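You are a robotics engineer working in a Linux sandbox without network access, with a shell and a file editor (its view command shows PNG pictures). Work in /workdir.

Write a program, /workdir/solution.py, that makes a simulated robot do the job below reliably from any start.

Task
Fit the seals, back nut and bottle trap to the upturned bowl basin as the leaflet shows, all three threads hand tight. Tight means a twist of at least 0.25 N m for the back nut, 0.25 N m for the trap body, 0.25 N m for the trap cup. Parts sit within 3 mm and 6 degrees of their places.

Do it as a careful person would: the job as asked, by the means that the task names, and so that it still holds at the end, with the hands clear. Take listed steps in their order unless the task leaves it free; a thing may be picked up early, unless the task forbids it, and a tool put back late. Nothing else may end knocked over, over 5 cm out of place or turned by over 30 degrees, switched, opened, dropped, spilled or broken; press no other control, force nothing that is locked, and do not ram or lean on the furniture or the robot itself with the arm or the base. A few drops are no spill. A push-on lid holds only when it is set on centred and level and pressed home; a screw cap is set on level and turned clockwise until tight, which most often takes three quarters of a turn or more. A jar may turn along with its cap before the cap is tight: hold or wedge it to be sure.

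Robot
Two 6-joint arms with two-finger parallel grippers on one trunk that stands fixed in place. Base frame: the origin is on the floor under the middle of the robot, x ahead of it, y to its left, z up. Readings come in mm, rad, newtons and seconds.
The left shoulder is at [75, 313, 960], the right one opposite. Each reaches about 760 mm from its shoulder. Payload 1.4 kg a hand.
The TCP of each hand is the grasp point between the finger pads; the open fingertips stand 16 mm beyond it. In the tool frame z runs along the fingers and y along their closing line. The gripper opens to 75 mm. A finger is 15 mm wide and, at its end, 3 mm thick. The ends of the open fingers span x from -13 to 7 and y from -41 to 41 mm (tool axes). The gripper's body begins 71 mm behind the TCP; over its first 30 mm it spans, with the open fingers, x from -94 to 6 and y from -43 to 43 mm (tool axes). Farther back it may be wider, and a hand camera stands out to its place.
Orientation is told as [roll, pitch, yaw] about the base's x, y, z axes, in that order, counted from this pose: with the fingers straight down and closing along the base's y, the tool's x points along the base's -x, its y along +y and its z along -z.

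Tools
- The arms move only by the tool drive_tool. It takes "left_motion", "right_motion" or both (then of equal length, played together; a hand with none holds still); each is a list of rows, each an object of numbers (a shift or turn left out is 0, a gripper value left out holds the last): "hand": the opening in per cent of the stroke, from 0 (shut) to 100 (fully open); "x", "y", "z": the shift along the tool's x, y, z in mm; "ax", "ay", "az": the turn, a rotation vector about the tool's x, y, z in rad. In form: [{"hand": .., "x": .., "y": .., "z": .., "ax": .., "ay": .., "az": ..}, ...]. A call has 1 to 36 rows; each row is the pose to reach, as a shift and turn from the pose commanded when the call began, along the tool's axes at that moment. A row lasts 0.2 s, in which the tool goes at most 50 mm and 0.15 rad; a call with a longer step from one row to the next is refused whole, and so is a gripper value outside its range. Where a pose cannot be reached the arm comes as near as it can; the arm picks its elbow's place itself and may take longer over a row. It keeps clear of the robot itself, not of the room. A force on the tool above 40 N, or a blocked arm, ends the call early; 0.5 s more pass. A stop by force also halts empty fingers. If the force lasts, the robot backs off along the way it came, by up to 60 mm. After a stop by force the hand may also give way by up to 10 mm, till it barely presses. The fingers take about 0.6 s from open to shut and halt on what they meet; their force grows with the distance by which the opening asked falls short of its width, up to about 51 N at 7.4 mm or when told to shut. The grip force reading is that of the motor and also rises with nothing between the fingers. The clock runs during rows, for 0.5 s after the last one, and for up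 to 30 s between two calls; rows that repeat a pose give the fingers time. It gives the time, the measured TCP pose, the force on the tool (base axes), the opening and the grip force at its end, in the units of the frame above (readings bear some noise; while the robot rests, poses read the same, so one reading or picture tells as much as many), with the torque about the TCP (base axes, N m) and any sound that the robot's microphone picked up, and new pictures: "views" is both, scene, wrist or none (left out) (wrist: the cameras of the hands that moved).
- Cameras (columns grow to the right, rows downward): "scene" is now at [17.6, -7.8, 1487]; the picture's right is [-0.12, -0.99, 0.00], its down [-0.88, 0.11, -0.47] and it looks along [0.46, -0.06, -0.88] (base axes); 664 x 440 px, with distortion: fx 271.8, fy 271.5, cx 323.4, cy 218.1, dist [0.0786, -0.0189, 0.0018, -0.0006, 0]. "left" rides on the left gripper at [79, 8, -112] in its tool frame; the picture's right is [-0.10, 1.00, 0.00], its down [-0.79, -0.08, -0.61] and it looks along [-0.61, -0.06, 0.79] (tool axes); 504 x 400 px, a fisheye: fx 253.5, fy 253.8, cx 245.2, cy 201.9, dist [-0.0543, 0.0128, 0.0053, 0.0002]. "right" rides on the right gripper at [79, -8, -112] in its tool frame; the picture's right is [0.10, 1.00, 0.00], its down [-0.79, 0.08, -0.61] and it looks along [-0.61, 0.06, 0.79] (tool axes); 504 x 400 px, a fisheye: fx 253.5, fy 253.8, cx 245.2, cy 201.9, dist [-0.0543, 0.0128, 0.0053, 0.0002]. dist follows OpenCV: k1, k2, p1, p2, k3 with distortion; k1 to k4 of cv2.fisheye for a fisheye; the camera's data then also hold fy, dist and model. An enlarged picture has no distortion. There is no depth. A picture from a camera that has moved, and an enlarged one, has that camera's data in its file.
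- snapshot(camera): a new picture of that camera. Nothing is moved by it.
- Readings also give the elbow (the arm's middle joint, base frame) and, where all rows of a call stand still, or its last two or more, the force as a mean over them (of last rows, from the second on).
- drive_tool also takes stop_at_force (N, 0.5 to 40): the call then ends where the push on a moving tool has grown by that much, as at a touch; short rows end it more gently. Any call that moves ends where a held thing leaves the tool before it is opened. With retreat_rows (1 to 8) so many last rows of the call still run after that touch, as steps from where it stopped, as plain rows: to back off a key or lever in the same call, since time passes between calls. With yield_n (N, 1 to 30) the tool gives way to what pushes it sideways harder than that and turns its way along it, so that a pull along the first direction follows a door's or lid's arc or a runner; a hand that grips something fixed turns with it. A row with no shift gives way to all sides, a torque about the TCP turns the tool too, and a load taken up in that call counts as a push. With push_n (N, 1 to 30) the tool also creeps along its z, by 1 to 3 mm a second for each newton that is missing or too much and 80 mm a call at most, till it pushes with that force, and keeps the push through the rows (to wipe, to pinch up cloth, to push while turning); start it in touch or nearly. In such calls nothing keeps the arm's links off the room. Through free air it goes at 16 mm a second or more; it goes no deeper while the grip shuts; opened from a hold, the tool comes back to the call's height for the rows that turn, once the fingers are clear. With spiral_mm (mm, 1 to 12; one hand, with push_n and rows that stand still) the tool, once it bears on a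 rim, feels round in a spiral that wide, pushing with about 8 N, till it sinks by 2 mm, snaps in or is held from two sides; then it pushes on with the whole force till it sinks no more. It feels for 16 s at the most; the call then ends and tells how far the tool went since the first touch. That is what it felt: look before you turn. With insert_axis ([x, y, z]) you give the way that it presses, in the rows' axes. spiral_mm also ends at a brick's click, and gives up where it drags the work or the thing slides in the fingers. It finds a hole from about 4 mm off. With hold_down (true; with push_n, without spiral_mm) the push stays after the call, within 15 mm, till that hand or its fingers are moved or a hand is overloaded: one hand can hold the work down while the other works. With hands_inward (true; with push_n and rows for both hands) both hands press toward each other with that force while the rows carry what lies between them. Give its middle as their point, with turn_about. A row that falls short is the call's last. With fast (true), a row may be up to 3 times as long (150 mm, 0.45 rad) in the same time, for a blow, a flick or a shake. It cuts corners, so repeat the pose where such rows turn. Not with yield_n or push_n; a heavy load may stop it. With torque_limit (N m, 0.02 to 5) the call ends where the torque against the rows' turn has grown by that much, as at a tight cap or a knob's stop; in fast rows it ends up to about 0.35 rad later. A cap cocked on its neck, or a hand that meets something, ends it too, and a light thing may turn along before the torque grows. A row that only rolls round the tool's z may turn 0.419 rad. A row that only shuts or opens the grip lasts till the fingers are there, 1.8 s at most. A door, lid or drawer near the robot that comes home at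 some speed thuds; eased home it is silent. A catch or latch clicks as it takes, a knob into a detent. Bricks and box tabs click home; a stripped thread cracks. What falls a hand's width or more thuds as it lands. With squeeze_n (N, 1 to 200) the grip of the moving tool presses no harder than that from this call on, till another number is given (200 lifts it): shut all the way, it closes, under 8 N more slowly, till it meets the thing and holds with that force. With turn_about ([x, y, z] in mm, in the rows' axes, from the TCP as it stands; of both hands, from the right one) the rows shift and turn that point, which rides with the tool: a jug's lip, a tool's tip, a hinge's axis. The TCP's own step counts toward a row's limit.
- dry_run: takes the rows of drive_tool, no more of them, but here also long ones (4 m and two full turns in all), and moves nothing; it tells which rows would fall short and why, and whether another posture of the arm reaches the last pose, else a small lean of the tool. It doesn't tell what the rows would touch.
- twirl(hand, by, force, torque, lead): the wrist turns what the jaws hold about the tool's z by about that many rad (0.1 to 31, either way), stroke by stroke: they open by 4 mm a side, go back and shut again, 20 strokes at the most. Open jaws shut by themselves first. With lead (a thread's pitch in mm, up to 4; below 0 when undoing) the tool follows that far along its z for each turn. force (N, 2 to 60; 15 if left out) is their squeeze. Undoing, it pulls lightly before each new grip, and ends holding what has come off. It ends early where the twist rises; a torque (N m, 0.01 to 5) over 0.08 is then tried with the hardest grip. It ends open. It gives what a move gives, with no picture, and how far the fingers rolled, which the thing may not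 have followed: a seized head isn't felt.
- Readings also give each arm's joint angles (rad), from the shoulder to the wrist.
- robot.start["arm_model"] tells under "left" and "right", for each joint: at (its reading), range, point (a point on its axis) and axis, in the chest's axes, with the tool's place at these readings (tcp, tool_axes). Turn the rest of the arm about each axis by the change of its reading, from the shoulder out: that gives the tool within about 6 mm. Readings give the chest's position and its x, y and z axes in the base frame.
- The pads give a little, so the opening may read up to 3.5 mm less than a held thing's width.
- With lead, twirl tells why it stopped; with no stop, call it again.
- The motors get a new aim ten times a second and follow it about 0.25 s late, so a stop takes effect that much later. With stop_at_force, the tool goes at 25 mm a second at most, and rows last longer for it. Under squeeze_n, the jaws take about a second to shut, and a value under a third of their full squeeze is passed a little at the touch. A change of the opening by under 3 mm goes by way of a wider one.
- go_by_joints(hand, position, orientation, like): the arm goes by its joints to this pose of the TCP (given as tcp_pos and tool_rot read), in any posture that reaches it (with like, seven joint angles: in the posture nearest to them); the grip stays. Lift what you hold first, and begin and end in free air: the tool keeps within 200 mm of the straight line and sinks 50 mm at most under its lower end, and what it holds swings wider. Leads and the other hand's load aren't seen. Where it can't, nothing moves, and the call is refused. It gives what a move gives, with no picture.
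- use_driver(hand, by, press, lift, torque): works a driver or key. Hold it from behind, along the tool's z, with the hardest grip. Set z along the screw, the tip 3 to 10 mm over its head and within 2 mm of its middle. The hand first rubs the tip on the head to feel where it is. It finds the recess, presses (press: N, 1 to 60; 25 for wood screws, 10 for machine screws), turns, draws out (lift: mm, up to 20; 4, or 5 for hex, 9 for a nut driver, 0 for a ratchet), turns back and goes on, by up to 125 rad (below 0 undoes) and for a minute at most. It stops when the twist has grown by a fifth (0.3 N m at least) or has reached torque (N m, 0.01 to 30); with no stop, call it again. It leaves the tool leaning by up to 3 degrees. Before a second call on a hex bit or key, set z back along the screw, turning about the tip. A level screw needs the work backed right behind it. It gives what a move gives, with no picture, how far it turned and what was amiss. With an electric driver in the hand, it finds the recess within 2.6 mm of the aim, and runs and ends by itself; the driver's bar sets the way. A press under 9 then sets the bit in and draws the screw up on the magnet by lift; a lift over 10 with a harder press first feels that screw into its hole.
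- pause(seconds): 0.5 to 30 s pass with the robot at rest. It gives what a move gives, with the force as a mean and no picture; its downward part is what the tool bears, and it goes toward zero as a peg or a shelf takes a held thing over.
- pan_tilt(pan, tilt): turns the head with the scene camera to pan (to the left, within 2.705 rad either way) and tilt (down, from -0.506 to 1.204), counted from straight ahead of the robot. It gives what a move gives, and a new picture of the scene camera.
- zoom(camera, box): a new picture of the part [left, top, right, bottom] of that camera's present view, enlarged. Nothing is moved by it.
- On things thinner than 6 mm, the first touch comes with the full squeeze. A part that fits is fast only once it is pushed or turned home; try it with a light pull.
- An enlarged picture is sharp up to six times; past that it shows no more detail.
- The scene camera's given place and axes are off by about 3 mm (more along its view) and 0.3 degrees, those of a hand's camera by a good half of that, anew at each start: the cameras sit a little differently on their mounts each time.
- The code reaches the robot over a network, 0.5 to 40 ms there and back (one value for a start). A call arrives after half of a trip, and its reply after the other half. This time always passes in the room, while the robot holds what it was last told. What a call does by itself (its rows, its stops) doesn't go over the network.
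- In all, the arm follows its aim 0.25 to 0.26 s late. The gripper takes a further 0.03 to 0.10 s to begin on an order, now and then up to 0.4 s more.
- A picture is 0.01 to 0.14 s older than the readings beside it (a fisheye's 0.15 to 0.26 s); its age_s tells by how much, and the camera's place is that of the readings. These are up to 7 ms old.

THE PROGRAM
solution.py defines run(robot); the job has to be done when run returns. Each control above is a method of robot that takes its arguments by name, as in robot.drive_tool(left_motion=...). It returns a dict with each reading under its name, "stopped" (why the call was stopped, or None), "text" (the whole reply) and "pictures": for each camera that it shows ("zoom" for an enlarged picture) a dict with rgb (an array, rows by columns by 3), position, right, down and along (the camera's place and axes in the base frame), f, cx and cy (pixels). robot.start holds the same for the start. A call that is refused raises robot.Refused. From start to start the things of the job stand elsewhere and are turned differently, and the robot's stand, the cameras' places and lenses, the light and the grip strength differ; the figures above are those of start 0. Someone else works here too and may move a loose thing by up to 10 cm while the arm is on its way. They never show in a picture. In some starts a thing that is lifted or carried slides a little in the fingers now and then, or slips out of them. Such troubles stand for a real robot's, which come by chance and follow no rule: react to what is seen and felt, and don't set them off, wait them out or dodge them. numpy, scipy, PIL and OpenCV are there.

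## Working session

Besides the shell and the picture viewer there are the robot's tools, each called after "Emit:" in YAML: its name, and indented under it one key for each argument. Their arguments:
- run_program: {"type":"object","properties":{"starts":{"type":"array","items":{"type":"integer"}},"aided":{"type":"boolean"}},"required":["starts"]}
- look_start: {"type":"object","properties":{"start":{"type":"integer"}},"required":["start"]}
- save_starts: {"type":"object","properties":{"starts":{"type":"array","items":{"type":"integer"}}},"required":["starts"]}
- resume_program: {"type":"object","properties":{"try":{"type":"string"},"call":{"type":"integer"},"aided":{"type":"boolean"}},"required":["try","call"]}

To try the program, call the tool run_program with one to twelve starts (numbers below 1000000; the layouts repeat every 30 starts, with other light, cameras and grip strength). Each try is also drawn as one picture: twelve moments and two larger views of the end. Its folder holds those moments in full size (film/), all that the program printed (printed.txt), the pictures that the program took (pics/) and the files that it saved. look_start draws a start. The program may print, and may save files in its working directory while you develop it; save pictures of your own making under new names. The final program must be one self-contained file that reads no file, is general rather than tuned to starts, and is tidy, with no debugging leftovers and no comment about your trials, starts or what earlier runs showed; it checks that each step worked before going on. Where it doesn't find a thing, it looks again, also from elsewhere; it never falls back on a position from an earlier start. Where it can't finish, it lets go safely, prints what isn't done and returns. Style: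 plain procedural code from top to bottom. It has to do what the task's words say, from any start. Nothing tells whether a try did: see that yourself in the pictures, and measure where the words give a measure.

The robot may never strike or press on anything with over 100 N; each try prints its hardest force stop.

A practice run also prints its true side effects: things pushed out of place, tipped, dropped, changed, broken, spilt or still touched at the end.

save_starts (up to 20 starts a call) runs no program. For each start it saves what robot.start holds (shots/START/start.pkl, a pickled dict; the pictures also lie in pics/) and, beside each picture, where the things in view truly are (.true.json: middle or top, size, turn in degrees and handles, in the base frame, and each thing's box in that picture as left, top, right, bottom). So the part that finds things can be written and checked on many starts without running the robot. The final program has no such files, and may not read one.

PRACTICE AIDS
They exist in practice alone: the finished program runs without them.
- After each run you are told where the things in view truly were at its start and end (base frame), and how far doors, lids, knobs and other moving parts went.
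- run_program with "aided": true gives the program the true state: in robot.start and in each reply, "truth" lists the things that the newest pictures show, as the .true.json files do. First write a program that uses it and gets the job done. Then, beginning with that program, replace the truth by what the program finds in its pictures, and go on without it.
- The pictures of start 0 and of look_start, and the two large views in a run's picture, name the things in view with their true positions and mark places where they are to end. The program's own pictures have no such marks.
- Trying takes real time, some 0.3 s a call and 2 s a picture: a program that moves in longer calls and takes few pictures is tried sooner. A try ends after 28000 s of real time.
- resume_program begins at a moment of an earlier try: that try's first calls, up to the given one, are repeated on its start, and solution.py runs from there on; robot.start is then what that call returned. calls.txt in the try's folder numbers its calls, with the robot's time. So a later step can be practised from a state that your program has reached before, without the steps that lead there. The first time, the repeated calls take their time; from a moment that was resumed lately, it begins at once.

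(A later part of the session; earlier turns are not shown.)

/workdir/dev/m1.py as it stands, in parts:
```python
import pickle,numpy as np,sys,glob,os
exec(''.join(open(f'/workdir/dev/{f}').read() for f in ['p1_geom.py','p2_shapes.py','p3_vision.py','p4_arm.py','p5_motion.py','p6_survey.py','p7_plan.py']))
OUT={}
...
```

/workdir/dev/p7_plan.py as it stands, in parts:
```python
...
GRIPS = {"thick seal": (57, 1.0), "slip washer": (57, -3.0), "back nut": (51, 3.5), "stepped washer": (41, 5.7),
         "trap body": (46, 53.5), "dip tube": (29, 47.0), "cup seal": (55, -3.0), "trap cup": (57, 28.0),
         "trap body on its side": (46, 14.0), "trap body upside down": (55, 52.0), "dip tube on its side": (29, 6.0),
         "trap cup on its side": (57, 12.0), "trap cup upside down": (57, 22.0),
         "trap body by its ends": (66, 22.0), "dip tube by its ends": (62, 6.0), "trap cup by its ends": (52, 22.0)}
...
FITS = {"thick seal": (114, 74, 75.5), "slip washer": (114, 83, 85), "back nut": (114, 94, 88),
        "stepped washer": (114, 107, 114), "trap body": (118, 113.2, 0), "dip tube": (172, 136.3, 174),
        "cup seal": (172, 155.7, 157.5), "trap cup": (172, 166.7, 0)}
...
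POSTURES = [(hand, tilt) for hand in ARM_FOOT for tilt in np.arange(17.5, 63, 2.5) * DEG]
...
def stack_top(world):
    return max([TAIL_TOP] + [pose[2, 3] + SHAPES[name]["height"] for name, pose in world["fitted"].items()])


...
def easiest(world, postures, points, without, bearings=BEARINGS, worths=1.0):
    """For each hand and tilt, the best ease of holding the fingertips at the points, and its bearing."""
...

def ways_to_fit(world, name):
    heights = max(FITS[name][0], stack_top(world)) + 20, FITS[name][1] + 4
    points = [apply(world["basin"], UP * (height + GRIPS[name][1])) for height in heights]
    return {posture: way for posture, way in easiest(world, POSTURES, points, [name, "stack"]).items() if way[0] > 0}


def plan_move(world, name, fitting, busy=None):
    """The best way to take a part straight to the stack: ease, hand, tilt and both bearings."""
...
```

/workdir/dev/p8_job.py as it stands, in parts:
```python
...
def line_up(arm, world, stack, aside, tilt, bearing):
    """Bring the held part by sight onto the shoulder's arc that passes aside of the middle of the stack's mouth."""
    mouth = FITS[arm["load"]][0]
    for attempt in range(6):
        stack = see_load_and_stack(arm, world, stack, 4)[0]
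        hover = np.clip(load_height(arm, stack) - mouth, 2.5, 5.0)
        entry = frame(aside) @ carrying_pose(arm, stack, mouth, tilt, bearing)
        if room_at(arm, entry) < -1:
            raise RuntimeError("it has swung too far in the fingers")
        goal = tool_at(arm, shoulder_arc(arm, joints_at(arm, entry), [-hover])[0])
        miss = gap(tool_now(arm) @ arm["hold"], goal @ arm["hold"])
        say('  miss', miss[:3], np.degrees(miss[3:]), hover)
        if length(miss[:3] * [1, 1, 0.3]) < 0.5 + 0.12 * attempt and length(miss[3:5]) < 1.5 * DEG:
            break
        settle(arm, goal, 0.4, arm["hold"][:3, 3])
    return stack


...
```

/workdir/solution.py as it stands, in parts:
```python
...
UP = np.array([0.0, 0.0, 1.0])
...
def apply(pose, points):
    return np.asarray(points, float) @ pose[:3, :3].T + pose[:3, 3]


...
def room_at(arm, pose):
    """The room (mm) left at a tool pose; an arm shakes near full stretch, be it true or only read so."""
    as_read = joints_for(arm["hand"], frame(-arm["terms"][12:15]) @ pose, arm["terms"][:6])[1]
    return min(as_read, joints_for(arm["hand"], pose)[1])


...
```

```bash
cd /workdir/dev; python3 - <<'E'
s=open('p7_plan.py').read()
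old='''def ways_to_fit(world, name):
    heights = max(FITS[name][0], stack_top(world)) + 20, FITS[name][1] + 4
    points = [apply(world["basin"], UP * (height + GRIPS[name][1])) for height in heights]
    return {posture: way for posture, way in easiest(world, POSTURES, points, [name, "stack"]).items() if way[0] > 0}
'''
new='''def ways_to_fit(world, name):
    """The easier ways to hold a part over the stack; a stretched arm can't make the fine moves there."""
    heights = max(FITS[name][0], stack_top(world)) + 20, FITS[name][1] + 4
    points = [apply(world["basin"], UP * (height + GRIPS[name][1])) for height in heights]
    ways = easiest(world, POSTURES, points, [name, "stack"])
    return {posture: way for posture, way in ways.items() if way[0] > max(0.0, max(ways.values())[0] / 2)}
'''
assert old in s; open('p7_plan.py','w').write(s.replace(old,new))
s=open('p8_job.py').read()
old='''        if room_at(arm, entry) < -1:
            raise RuntimeError("it has swung too far in the fingers")
'''
new='''        if room_at(arm, entry) < 4:
            raise RuntimeError("as it sits in the fingers, the arm barely reaches the stack with it")
'''
assert old in s; open('p8_job.py','w').write(s.replace(old,new))
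E
python3 final.py; md5sum ../solution.py
cd /workdir/runs/046_start3019; awk '$2>880 && $2<1000 && $4=="zoom"' calls.txt | wc -l; ls pics | grep png | tail -45 | tr '\n' ' '
```

```text
unused globals {'run'}
UNDEFINED in run {'trouble'}
1753 lines; []
4aafea54e901e2653be0e625744554fd  ../solution.py
7
314_zoom.png 316_zoom.png 322_zoom.png 324_zoom.png 330_zoom.png 339_zoom.png 343_zoom.png 352_zoom.png 356_zoom.png 358_zoom.png 360_zoom.png 384_zoom.png 406_zoom.png 440_zoom.png 449_zoom.png 451_zoom.png 453_zoom.png 459_zoom.png 461_zoom.png 465_zoom.png 467_zoom.png 474_zoom.png 478_zoom.png 480_zoom.png 482_zoom.png 488_zoom.png 490_zoom.png 495_zoom.png 499_zoom.png 508_zoom.png 512_zoom.png 514_zoom.png 516_zoom.png 520_zoom.png 524_zoom.png 534_zoom.png 538_zoom.png 543_zoom.png 547_zoom.png 549_zoom.png 551_zoom.png 575_zoom.png 597_zoom.png 641_zoom.png 649_zoom.png 
```

```bash
cd /workdir/runs/046_start3019/pics; python3 -c "
from PIL import Image, ImageDraw
fs=['480','514','524','547']
W=Image.new('RGB',(1280,320))
for i,f in enumerate(fs):
    im=Image.open(f+'_zoom.png').convert('RGB').resize((320,320)); ImageDraw.Draw(im).text((5,5),f,fill='yellow'); W.paste(im,(i*320,0))
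W.save('/workdir/dev/m3019.png')"
```

```text
(no output)
```

View /workdir/dev/m3019.png

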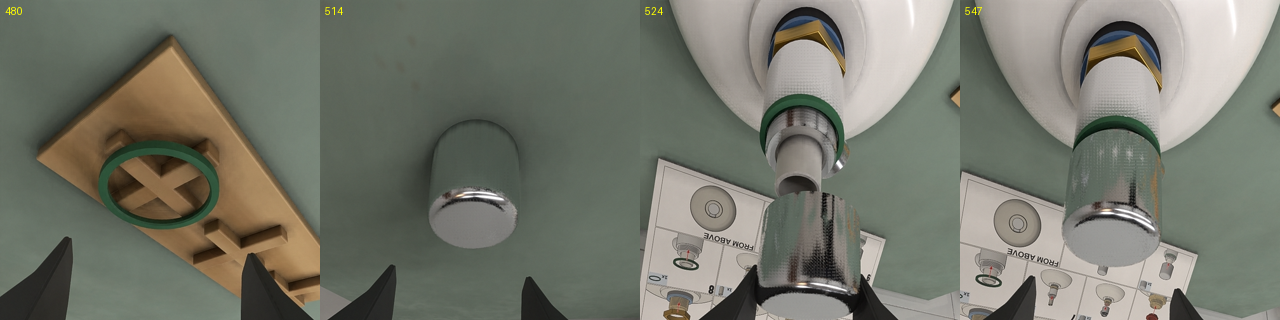

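Emit:
run_program:
  starts: [3044,3043,3049,3033,3024,3025,3026,3027,3028,3029,3074,3038]

```text
start 3044: the program ran to its end; ended at 1355 s after 726 calls; force stops 0; side effects: none; picture: runs/048_start3044/film.png
truly, at the start (base frame, mm): thick seal middle [515.0, 323.0, 729.0], turned -178.0 degrees; slip washer middle [558.0, 196.0, 742.0], turned -100.0 degrees; stepped washer middle [545.0, 122.0, 745.0], turned -100.0 degrees; dip tube middle [662.0, -445.0, 756.0], turned 115.0 degrees; cup seal middle [532.0, 48.0, 742.0], turned -100.0 degrees; back nut middle [711.0, 217.0, 731.0], turned 2.0 degrees; trap body middle [587.0, -355.0, 758.0], turned 115.0 degrees; trap cup middle [471.0, -381.0, 751.0], turned 179.0 degrees; bowl basin middle [585.0, -150.0, 782.0], turned -90.0 degrees; washer board middle [545.0, 122.0, 732.0], turned -100.0 degrees
truly, at the end (base frame, mm): thick seal middle [585.0, -150.0, 803.0], turned 151.0 degrees; slip washer middle [585.0, -150.0, 810.0], turned -76.0 degrees; dip tube middle [586.0, -151.0, 892.0], turned 143.0 degrees; cup seal middle [584.0, -150.0, 883.0], turned -118.0 degrees; back nut middle [585.0, -150.0, 818.0], turned -15.0 degrees; trap body middle [580.0, -155.0, 864.0], turned 136.0 degrees; trap cup middle [585.0, -150.0, 911.0], turned -162.0 degrees
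The back nut is down, at a twist of 0.44 N m.
The trap body is down, at a twist of 0.50 N m.
The trap cup is down, at a twist of 0.47 N m.
All parts are seen in their seats, and all three threads were felt to be tight.

start 3043: the program ran to its end; ended at 1739 s after 1011 calls; force stops 0; side effects: none; picture: runs/048_start3043/film.png
truly, at the start (base frame, mm): thick seal middle [502.0, 477.0, 729.0], turned -97.0 degrees; slip washer middle [617.0, 346.0, 742.0], turned -123.0 degrees; stepped washer middle [576.0, 283.0, 745.0], turned -123.0 degrees; dip tube middle [483.0, -125.0, 756.0], turned -80.0 degrees; cup seal middle [535.0, 220.0, 742.0], turned -123.0 degrees; back nut middle [749.0, 221.0, 731.0], turned -75.0 degrees; trap body middle [548.0, -247.0, 758.0], turned 109.0 degrees; trap cup middle [699.0, -193.0, 751.0], turned 17.0 degrees; washer board middle [576.0, 283.0, 732.0], turned -123.0 degrees; bowl basin middle [635.0, 0.0, 782.0], turned -90.0 degrees
truly, at the end (base frame, mm): thick seal middle [634.0, 0.0, 803.0], turned -147.0 degrees; slip washer middle [634.0, -1.0, 810.0], turned -175.0 degrees; stepped washer middle [634.0, -1.0, 837.0], turned 176.0 degrees; dip tube middle [634.0, -1.0, 892.0], turned -72.0 degrees; cup seal middle [634.0, 0.0, 883.0], turned -177.0 degrees; back nut middle [634.0, 0.0, 818.0], turned -67.0 degrees; trap body middle [628.0, -3.0, 864.0], turned 119.0 degrees; trap cup middle [634.0, 0.0, 911.0], turned 28.0 degrees
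The back nut is down, at a twist of 0.55 N m.
The trap body is down, at a twist of 0.60 N m.
Trouble at the step fit (cup seal): it won't go onto the stack.
The trap cup is down, at a twist of 0.68 N m.
All parts are seen in their seats, and all three threads were felt to be tight.

start 3049: the program ran to its end; ended at 1089 s after 583 calls; force stops 0; side effects: none; picture: runs/048_start3049/film.png
truly, at the start (base frame, mm): thick seal middle [665.0, 129.0, 729.0], turned -163.0 degrees; slip washer middle [508.0, 212.0, 742.0], turned -96.0 degrees; stepped washer middle [501.0, 137.0, 745.0], turned -96.0 degrees; dip tube middle [654.0, -325.0, 756.0], turned -148.0 degrees; cup seal middle [494.0, 63.0, 742.0], turned -96.0 degrees; back nut middle [355.0, -16.0, 731.0], turned 150.0 degrees; trap body middle [546.0, -368.0, 758.0], turned -51.0 degrees; trap cup middle [594.0, -539.0, 751.0], turned -151.0 degrees; washer board middle [501.0, 137.0, 732.0], turned -96.0 degrees; bowl basin middle [535.0, -150.0, 782.0], turned -90.0 degrees
truly, at the end (base frame, mm): thick seal middle [535.0, -150.0, 803.0], turned -155.0 degrees; slip washer middle [535.0, -150.0, 810.0], turned -86.0 degrees; stepped washer middle [534.0, -150.0, 837.0], turned -126.0 degrees; dip tube middle [535.0, -151.0, 892.0], turned -129.0 degrees; cup seal middle [535.0, -150.0, 883.0], turned -117.0 degrees; back nut middle [535.0, -150.0, 818.0], turned 100.0 degrees; trap body middle [538.0, -145.0, 864.0], turned -31.0 degrees; trap cup middle [535.0, -150.0, 911.0], turned -120.0 degrees
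The back nut is down, at a twist of 0.65 N m.
The trap body is down, at a twist of 0.59 N m.
The trap cup is down, at a twist of 0.46 N m.
All parts are seen in their seats, and all three threads were felt to be tight.

start 3033: the program ran to its end; ended at 1128 s after 605 calls; force stops 0; side effects: none; picture: runs/048_start3033/film.png
truly, at the start (base frame, mm): thick seal middle [363.0, 267.0, 729.0], turned 111.0 degrees; slip washer middle [493.0, 230.0, 742.0], turned -90.0 degrees; stepped washer middle [493.0, 155.0, 745.0], turned -90.0 degrees; dip tube middle [531.0, -361.0, 756.0], turned -78.0 degrees; cup seal middle [492.0, 80.0, 742.0], turned -90.0 degrees; back nut middle [623.0, 81.0, 731.0], turned -108.0 degrees; trap body middle [607.0, -295.0, 758.0], turned -173.0 degrees; trap cup middle [463.0, -281.0, 751.0], turned 127.0 degrees
truly, at the end (base frame, mm): thick seal middle [535.0, -101.0, 803.0], turned 109.0 degrees; slip washer middle [534.0, -101.0, 810.0], turned -85.0 degrees; stepped washer middle [534.0, -100.0, 837.0], turned -120.0 degrees; dip tube middle [534.0, -100.0, 892.0], turned -50.0 degrees; cup seal middle [534.0, -101.0, 883.0], turned -117.0 degrees; back nut middle [535.0, -100.0, 818.0], turned -78.0 degrees; trap body middle [537.0, -106.0, 864.0], turned -162.0 degrees; trap cup middle [535.0, -100.0, 911.0], turned 136.0 degrees
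The back nut is down, at a twist of 0.61 N m.
The trap body is down, at a twist of 0.68 N m.
The trap cup is down, at a twist of 0.59 N m.
All parts are seen in their seats, and all three threads were felt to be tight.

start 3024: the program ran to its end; ended at 1089 s after 571 calls; force stops 0; side effects: none; picture: runs/048_start3024/film.png
truly, at the start (base frame, mm): thick seal middle [639.0, 74.0, 729.0], turned 6.0 degrees; slip washer middle [395.0, 280.0, 742.0], turned -72.0 degrees; stepped washer middle [418.0, 209.0, 745.0], turned -72.0 degrees; dip tube middle [680.0, -308.0, 756.0], turned -86.0 degrees; cup seal middle [441.0, 138.0, 742.0], turned -72.0 degrees; back nut middle [545.0, 132.0, 731.0], turned -12.0 degrees; trap body middle [423.0, -328.0, 758.0], turned -140.0 degrees; trap cup middle [459.0, -477.0, 751.0], turned -65.0 degrees; washer board middle [418.0, 209.0, 732.0], turned -72.0 degrees; bowl basin middle [535.0, -100.0, 782.0], turned -90.0 degrees
truly, at the end (base frame, mm): thick seal middle [534.0, -101.0, 803.0], turned -15.0 degrees; slip washer middle [534.0, -101.0, 810.0], turned -87.0 degrees; stepped washer middle [534.0, -100.0, 837.0], turned -122.0 degrees; dip tube middle [536.0, -100.0, 892.0], turned -68.0 degrees; cup seal middle [535.0, -100.0, 883.0], turned -119.0 degrees; back nut middle [535.0, -100.0, 818.0], turned -79.0 degrees; trap body middle [540.0, -104.0, 864.0], turned -130.0 degrees; trap cup middle [535.0, -100.0, 911.0], turned -37.0 degrees; washer board middle [418.0, 209.0, 732.0], turned -72.0 degrees
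The back nut is down, at a twist of 0.55 N m.
The trap body is down, at a twist of 0.56 N m.
The trap cup is down, at a twist of 0.68 N m.
All parts are seen in their seats, and all three threads were felt to be tight.

start 3025: the program ran to its end; ended at 1080 s after 538 calls; force stops 0; side effects: none; picture: runs/048_start3025/film.png
truly, at the start (base frame, mm): thick seal middle [370.0, -16.0, 729.0], turned -42.0 degrees; slip washer middle [473.0, 136.0, 742.0], turned -90.0 degrees; stepped washer middle [473.0, 61.0, 745.0], turned -90.0 degrees; dip tube middle [546.0, -431.0, 756.0], turned 33.0 degrees; cup seal middle [472.0, -14.0, 742.0], turned -90.0 degrees; back nut middle [677.0, 179.0, 731.0], turned 175.0 degrees; trap body middle [529.0, -630.0, 758.0], turned -103.0 degrees; trap cup middle [354.0, -443.0, 751.0], turned 170.0 degrees; bowl basin middle [535.0, -200.0, 782.0], turned -90.0 degrees; washer board middle [473.0, 61.0, 732.0], turned -90.0 degrees
truly, at the end (base frame, mm): thick seal middle [534.0, -200.0, 803.0], turned -72.0 degrees; slip washer middle [535.0, -199.0, 810.0], turned -136.0 degrees; stepped washer middle [534.0, -200.0, 837.0], turned -131.0 degrees; dip tube middle [535.0, -200.0, 892.0], turned 61.0 degrees; cup seal middle [535.0, -200.0, 883.0], turned -127.0 degrees; back nut middle [535.0, -200.0, 818.0], turned 94.0 degrees; trap body middle [540.0, -197.0, 864.0], turned -63.0 degrees; trap cup middle [535.0, -200.0, 911.0], turned -160.0 degrees
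The back nut is down, at a twist of 0.45 N m.
The trap body is down, at a twist of 0.57 N m.
The trap cup is down, at a twist of 0.46 N m.
All parts are seen in their seats, and all three threads were felt to be tight.

start 3026: the program ran to its end; ended at 1079 s after 564 calls; force stops 0; side effects: none; picture: runs/048_start3026/film.png
truly, at the start (base frame, mm): thick seal middle [582.0, 129.0, 729.0], turned -167.0 degrees; slip washer middle [392.0, 269.0, 742.0], turned -69.0 degrees; stepped washer middle [419.0, 199.0, 745.0], turned -69.0 degrees; dip tube middle [490.0, -278.0, 756.0], turned 9.0 degrees; cup seal middle [446.0, 129.0, 742.0], turned -69.0 degrees; back nut middle [358.0, -158.0, 731.0], turned -65.0 degrees; trap body middle [500.0, -438.0, 758.0], turned 48.0 degrees; trap cup middle [565.0, -306.0, 751.0], turned -71.0 degrees; washer board middle [419.0, 199.0, 732.0], turned -69.0 degrees; bowl basin middle [535.0, -100.0, 782.0], turned -90.0 degrees
truly, at the end (base frame, mm): thick seal middle [535.0, -101.0, 803.0], turned -166.0 degrees; slip washer middle [535.0, -101.0, 810.0], turned -86.0 degrees; stepped washer middle [535.0, -100.0, 837.0], turned -117.0 degrees; dip tube middle [535.0, -100.0, 892.0], turned 27.0 degrees; cup seal middle [535.0, -100.0, 883.0], turned -117.0 degrees; back nut middle [535.0, -100.0, 818.0], turned -79.0 degrees; trap body middle [529.0, -99.0, 864.0], turned 78.0 degrees; trap cup middle [535.0, -100.0, 911.0], turned -62.0 degrees; washer board middle [419.0, 199.0, 732.0], turned -69.0 degrees
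The back nut is down, at a twist of 0.48 N m.
The trap body is down, at a twist of 0.65 N m.
The trap cup is down, at a twist of 0.57 N m.
All parts are seen in their seats, and all three threads were felt to be tight.

start 3027: the program ran to its end; ended at 1216 s after 664 calls; force stops 0; side effects: none; picture: runs/048_start3027/film.png
truly, at the start (base frame, mm): thick seal middle [562.0, 283.0, 729.0], turned -18.0 degrees; slip washer middle [458.0, 303.0, 742.0], turned -96.0 degrees; stepped washer middle [450.0, 228.0, 745.0], turned -96.0 degrees; dip tube middle [373.0, -360.0, 756.0], turned -44.0 degrees; cup seal middle [441.0, 153.0, 742.0], turned -96.0 degrees; back nut middle [580.0, 159.0, 731.0], turned -61.0 degrees; trap body middle [494.0, -264.0, 758.0], turned 63.0 degrees; trap cup middle [492.0, -439.0, 751.0], turned 113.0 degrees; washer board middle [450.0, 228.0, 732.0], turned -96.0 degrees; bowl basin middle [535.0, -50.0, 782.0], turned -90.0 degrees
truly, at the end (base frame, mm): thick seal middle [535.0, -50.0, 803.0], turned -59.0 degrees; slip washer middle [534.0, -49.0, 810.0], turned -86.0 degrees; stepped washer middle [534.0, -49.0, 837.0], turned -78.0 degrees; dip tube middle [536.0, -50.0, 892.0], turned -5.0 degrees; cup seal middle [535.0, -49.0, 883.0], turned -106.0 degrees; back nut middle [535.0, -50.0, 818.0], turned -77.0 degrees; trap body middle [528.0, -49.0, 864.0], turned 83.0 degrees; trap cup middle [535.0, -50.0, 911.0], turned 154.0 degrees; washer board middle [450.0, 228.0, 732.0], turned -96.0 degrees
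The back nut is down, at a twist of 0.48 N m.
The trap body is down, at a twist of 0.76 N m.
The trap cup is down, at a twist of 0.49 N m.
All parts are seen in their seats, and all three threads were felt to be tight.

start 3028: the program ran to its end; ended at 1474 s after 854 calls; force stops 0; side effects: none; picture: runs/048_start3028/film.png
truly, at the start (base frame, mm): thick seal middle [688.0, 350.0, 729.0], turned -81.0 degrees; slip washer middle [535.0, 402.0, 742.0], turned -111.0 degrees; stepped washer middle [508.0, 332.0, 745.0], turned -111.0 degrees; dip tube middle [512.0, -188.0, 756.0], turned 109.0 degrees; cup seal middle [481.0, 262.0, 742.0], turned -111.0 degrees; back nut middle [416.0, -6.0, 731.0], turned -77.0 degrees; trap body middle [497.0, -266.0, 758.0], turned 125.0 degrees; trap cup middle [717.0, -215.0, 751.0], turned 121.0 degrees; washer board middle [508.0, 332.0, 732.0], turned -111.0 degrees; bowl basin middle [585.0, 0.0, 782.0], turned -90.0 degrees
truly, at the end (base frame, mm): thick seal middle [585.0, -1.0, 803.0], turned -132.0 degrees; slip washer middle [585.0, -1.0, 810.0], turned -176.0 degrees; stepped washer middle [584.0, 0.0, 837.0], turned -171.0 degrees; dip tube middle [584.0, 0.0, 892.0], turned 128.0 degrees; cup seal middle [585.0, -1.0, 883.0], turned -166.0 degrees; back nut middle [584.0, 0.0, 818.0], turned -128.0 degrees; trap body middle [579.0, -4.0, 864.0], turned 122.0 degrees; trap cup middle [584.0, 0.0, 911.0], turned 128.0 degrees; washer board middle [508.0, 332.0, 732.0], turned -111.0 degrees
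The back nut is down, at a twist of 0.70 N m.
The trap body is down, at a twist of 0.62 N m.
The trap cup is down, at a twist of 0.46 N m.
All parts are seen in their seats, and all three threads were felt to be tight.

start 3029: the program ran to its end; ended at 1361 s after 727 calls; force stops 0; side effects: none; picture: runs/048_start3029/film.png
truly, at the start (base frame, mm): thick seal middle [412.0, 195.0, 729.0], turned -64.0 degrees; slip washer middle [212.0, 258.0, 742.0], turned -46.0 degrees; stepped washer middle [264.0, 204.0, 745.0], turned -46.0 degrees; dip tube middle [358.0, -77.0, 756.0], turned -135.0 degrees; cup seal middle [316.0, 150.0, 742.0], turned -46.0 degrees; back nut middle [284.0, 37.0, 731.0], turned 126.0 degrees; trap body middle [699.0, -133.0, 758.0], turned -178.0 degrees; trap cup middle [684.0, -262.0, 751.0], turned -130.0 degrees; washer board middle [264.0, 204.0, 732.0], turned -46.0 degrees; bowl basin middle [520.0, 25.0, 782.0], turned -45.0 degrees
truly, at the end (base frame, mm): thick seal middle [519.0, 24.0, 803.0], turned -94.0 degrees; slip washer middle [518.0, 24.0, 810.0], turned 25.0 degrees; stepped washer middle [518.0, 24.0, 837.0], turned -128.0 degrees; dip tube middle [519.0, 24.0, 892.0], turned -115.0 degrees; cup seal middle [519.0, 24.0, 883.0], turned 14.0 degrees; back nut middle [519.0, 24.0, 818.0], turned 170.0 degrees; trap body middle [520.0, 18.0, 864.0], turned -165.0 degrees; trap cup middle [519.0, 24.0, 911.0], turned -97.0 degrees; washer board middle [264.0, 204.0, 732.0], turned -46.0 degrees
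The back nut is down, at a twist of 0.65 N m.
The trap body is down, at a twist of 0.67 N m.
Trouble at the step fit (trap cup): it won't stay in its seat.
The trap cup is down, at a twist of 0.43 N m.
All parts are seen in their seats, and all three threads were felt to be tight.

start 3074: the program ran to its end; ended at 1263 s after 682 calls; force stops 0; side effects: none; picture: runs/048_start3074/film.png
truly, at the start (base frame, mm): thick seal middle [515.0, 323.0, 729.0], turned -178.0 degrees; slip washer middle [558.0, 196.0, 742.0], turned -100.0 degrees; stepped washer middle [545.0, 122.0, 745.0], turned -100.0 degrees; dip tube middle [662.0, -445.0, 756.0], turned 115.0 degrees; cup seal middle [532.0, 48.0, 742.0], turned -100.0 degrees; back nut middle [711.0, 217.0, 731.0], turned 2.0 degrees; trap body middle [587.0, -355.0, 758.0], turned 115.0 degrees; trap cup middle [471.0, -381.0, 751.0], turned 179.0 degrees
truly, at the end (base frame, mm): thick seal middle [584.0, -150.0, 803.0], turned 151.0 degrees; slip washer middle [585.0, -150.0, 810.0], turned -86.0 degrees; dip tube middle [585.0, -151.0, 892.0], turned 145.0 degrees; cup seal middle [584.0, -150.0, 883.0], turned -117.0 degrees; back nut middle [585.0, -150.0, 818.0], turned -16.0 degrees; trap body middle [581.0, -155.0, 864.0], turned 140.0 degrees; trap cup middle [585.0, -150.0, 911.0], turned -160.0 degrees
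The back nut is down, at a twist of 0.43 N m.
The trap body is down, at a twist of 0.66 N m.
The trap cup is down, at a twist of 0.43 N m.
All parts are seen in their seats, and all three threads were felt to be tight.

start 3038: the program ran to its end; ended at 1535 s after 883 calls; force stops 0; side effects: none; picture: runs/048_start3038/film.png
truly, at the start (base frame, mm): thick seal middle [715.0, 174.0, 729.0], turned -74.0 degrees; slip washer middle [575.0, 309.0, 742.0], turned -103.0 degrees; stepped washer middle [558.0, 236.0, 745.0], turned -103.0 degrees; dip tube middle [438.0, -467.0, 756.0], turned 45.0 degrees; cup seal middle [541.0, 162.0, 742.0], turned -103.0 degrees; back nut middle [438.0, 223.0, 731.0], turned -127.0 degrees; trap body middle [479.0, -330.0, 758.0], turned 71.0 degrees; trap cup middle [621.0, -327.0, 751.0], turned -42.0 degrees; bowl basin middle [585.0, -100.0, 782.0], turned -90.0 degrees
truly, at the end (base frame, mm): thick seal middle [585.0, -101.0, 803.0], turned -143.0 degrees; slip washer middle [584.0, -100.0, 810.0], turned -88.0 degrees; dip tube middle [586.0, -100.0, 892.0], turned 83.0 degrees; cup seal middle [585.0, -101.0, 883.0], turned -85.0 degrees; back nut middle [585.0, -100.0, 818.0], turned 162.0 degrees; trap body middle [578.0, -100.0, 864.0], turned 88.0 degrees; trap cup middle [585.0, -100.0, 911.0], turned -36.0 degrees
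The back nut is down, at a twist of 0.48 N m.
The trap body is down, at a twist of 0.60 N m.
Trouble at the step fit (cup seal): it won't go onto the stack.
The trap cup is down, at a twist of 0.70 N m.
All parts are seen in their seats, and all three threads were felt to be tight.
```

```bash
cd /workdir; mkdir -p dev/bak26; cp dev/p[0-9]_*.py solution.py dev/bak26/; cat > dev/r3.py <<'E'
import glob,sys,os
from PIL import Image, ImageDraw
def before_survey(run,n,step=1):
    fs=sorted(glob.glob(f'/workdir/runs/{run}/pics/*.png'),key=lambda f:int(os.path.basename(f).split('_')[0]))
    k=[i for i,f in enumerate(fs) if 'scene' in f and i>60][0]
    return fs[k-n*step:k][step-1::step]
def sheet(fs,out,cols=6,s=260):
    W=Image.new('RGB',(cols*s,-(-len(fs)//cols)*s))
    for i,f in enumerate(fs):
        im=Image.open(f).convert('RGB').resize((s,s)); ImageDraw.Draw(im).text((5,5),f.split('/')[-3][4:]+' '+os.path.basename(f)[:4],fill='red'); W.paste(im,(i%cols*s,i//cols*s))
    W.save(out)
if __name__=='__main__':
    sheet(before_survey('048_start3043',12)+before_survey('048_start3038',12),'/workdir/dev/m_seal.png')
    sheet(before_survey('048_start3029',36),'/workdir/dev/m_cup.png',9,190)
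E
python3 dev/r3.py
```

```text
(no output)
```

View /workdir/dev/m_seal.png

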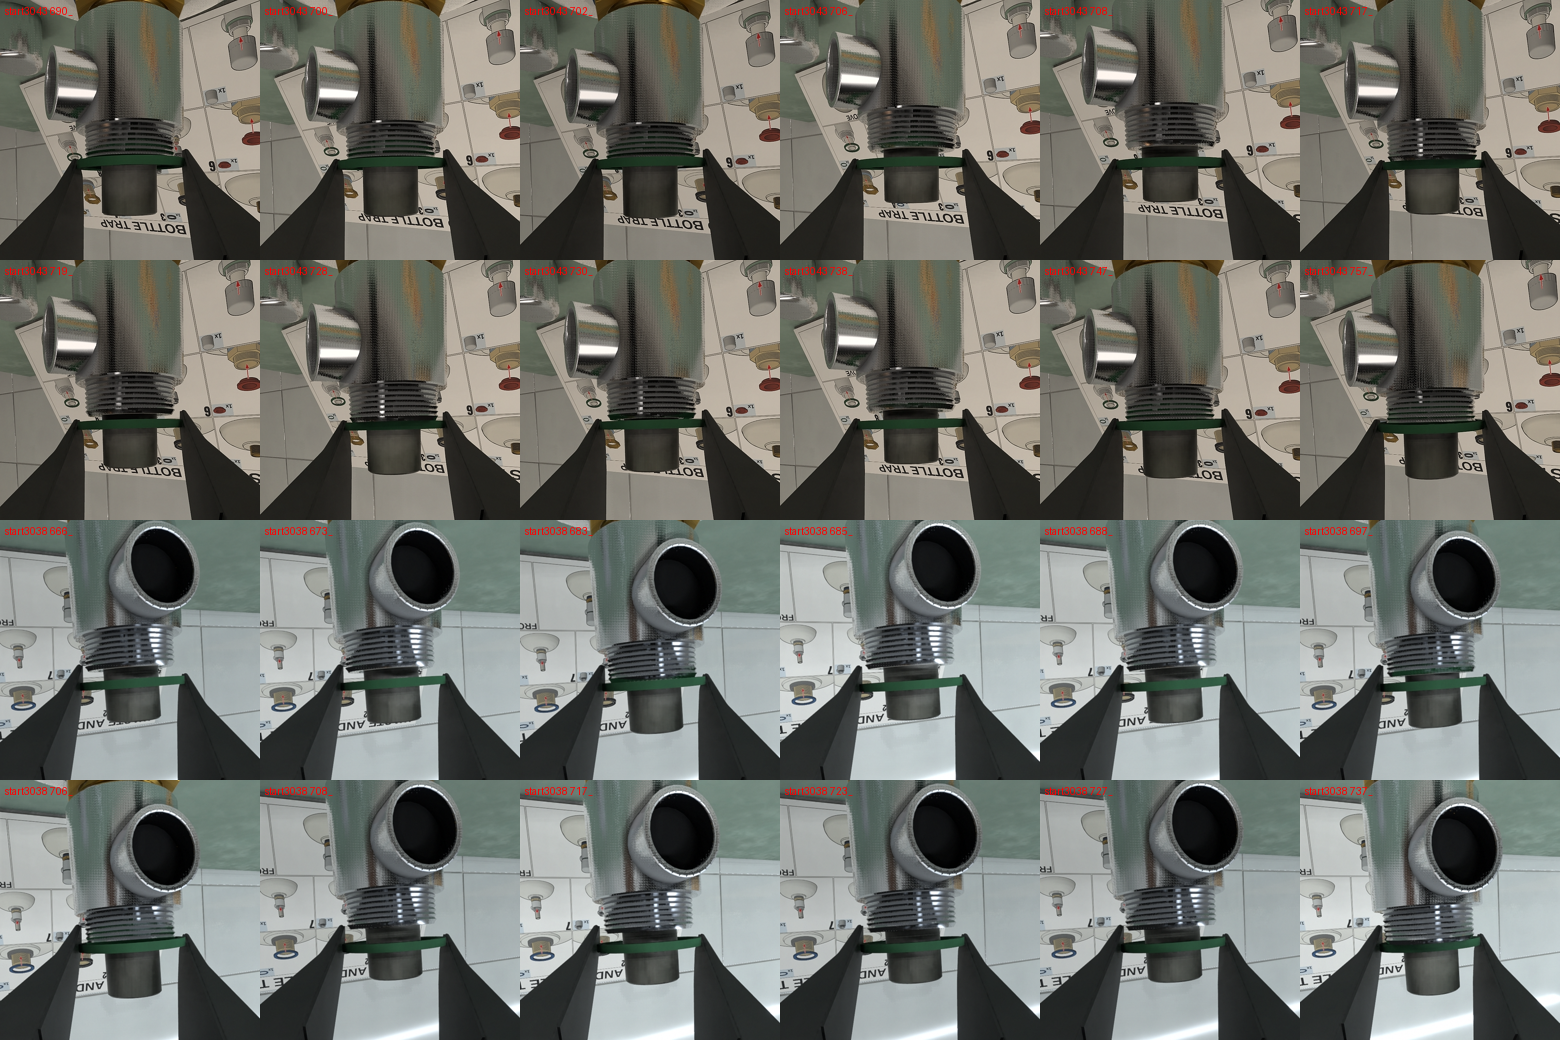

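View /workdir/dev/m_cup.png

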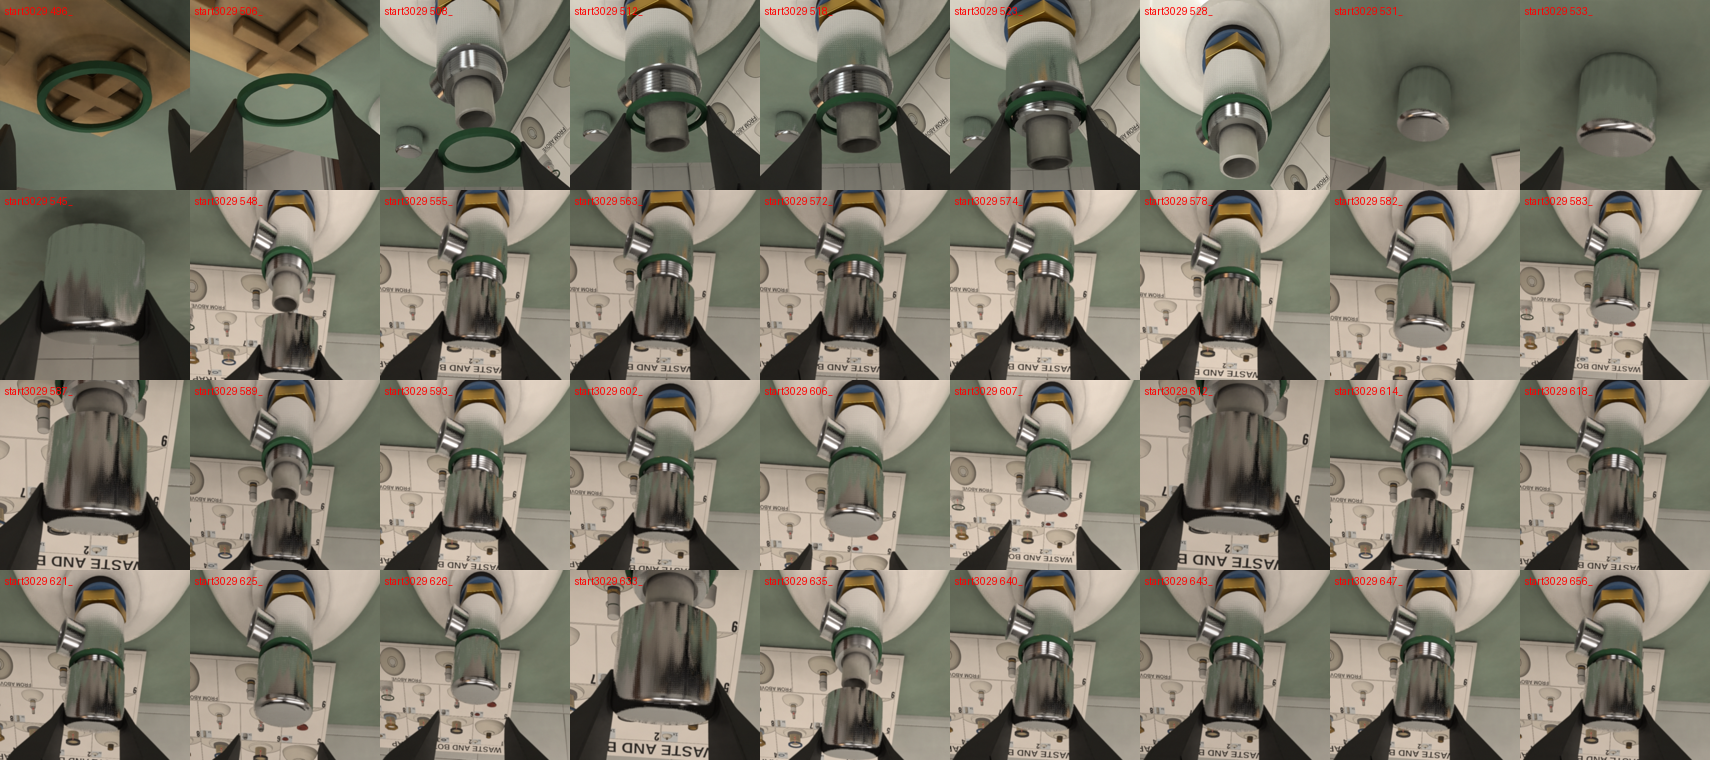

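```bash
cd /workdir/dev; cat > r4.py <<'E'
from r3 import *
import numpy as np
out=[]
for run in ('048_start3044','048_start3074','048_start3038'):
    fs=sorted(glob.glob(f'/workdir/runs/{run}/pics/*_zoom.png'),key=lambda f:int(os.path.basename(f).split('_')[0]))
    red=[]
    for f in fs:
        a=np.asarray(Image.open(f).convert('RGB').resize((120,120))).astype(float)+5
        red.append(((a[...,0]>2.0*a[...,1])&(a[...,0]>2.0*a[...,2])&(a[...,1]<1.5*a[...,2])).mean())
    k=[i for i,r in enumerate(red) if r>0.008][-1]; out+=fs[k-2:k+3]
sheet(out,'m_washer.png',5,240)
E
python3 r4.py; md5sum ../solution.py
```

```text
4aafea54e901e2653be0e625744554fd  ../solution.py
```

View /workdir/dev/m_washer.png

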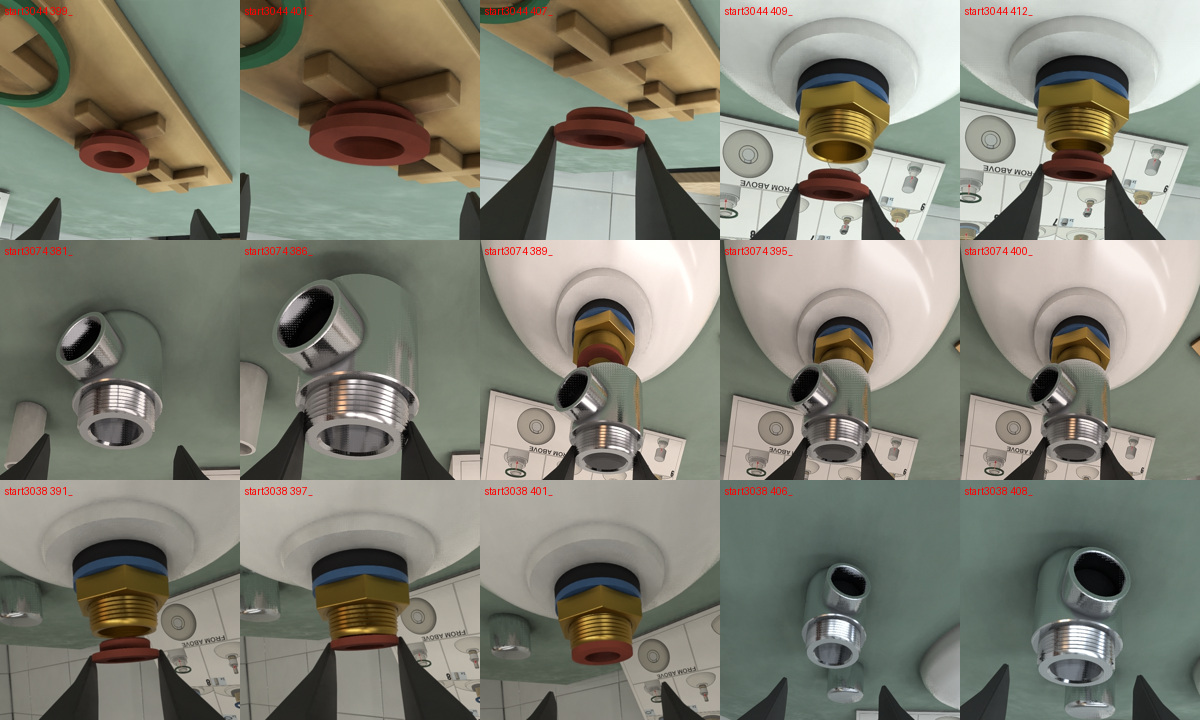

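```bash
cd /workdir/dev; python3 -c "
from r3 import *
fs=sorted(glob.glob('/workdir/runs/048_start3044/pics/*_zoom.png'),key=lambda f:int(os.path.basename(f).split('_')[0]))
k=[i for i,f in enumerate(fs) if '/412_' in f][0]; sheet(fs[k+1:k+9],'m_washer2.png',8,190)"
```

```text
(no output)
```

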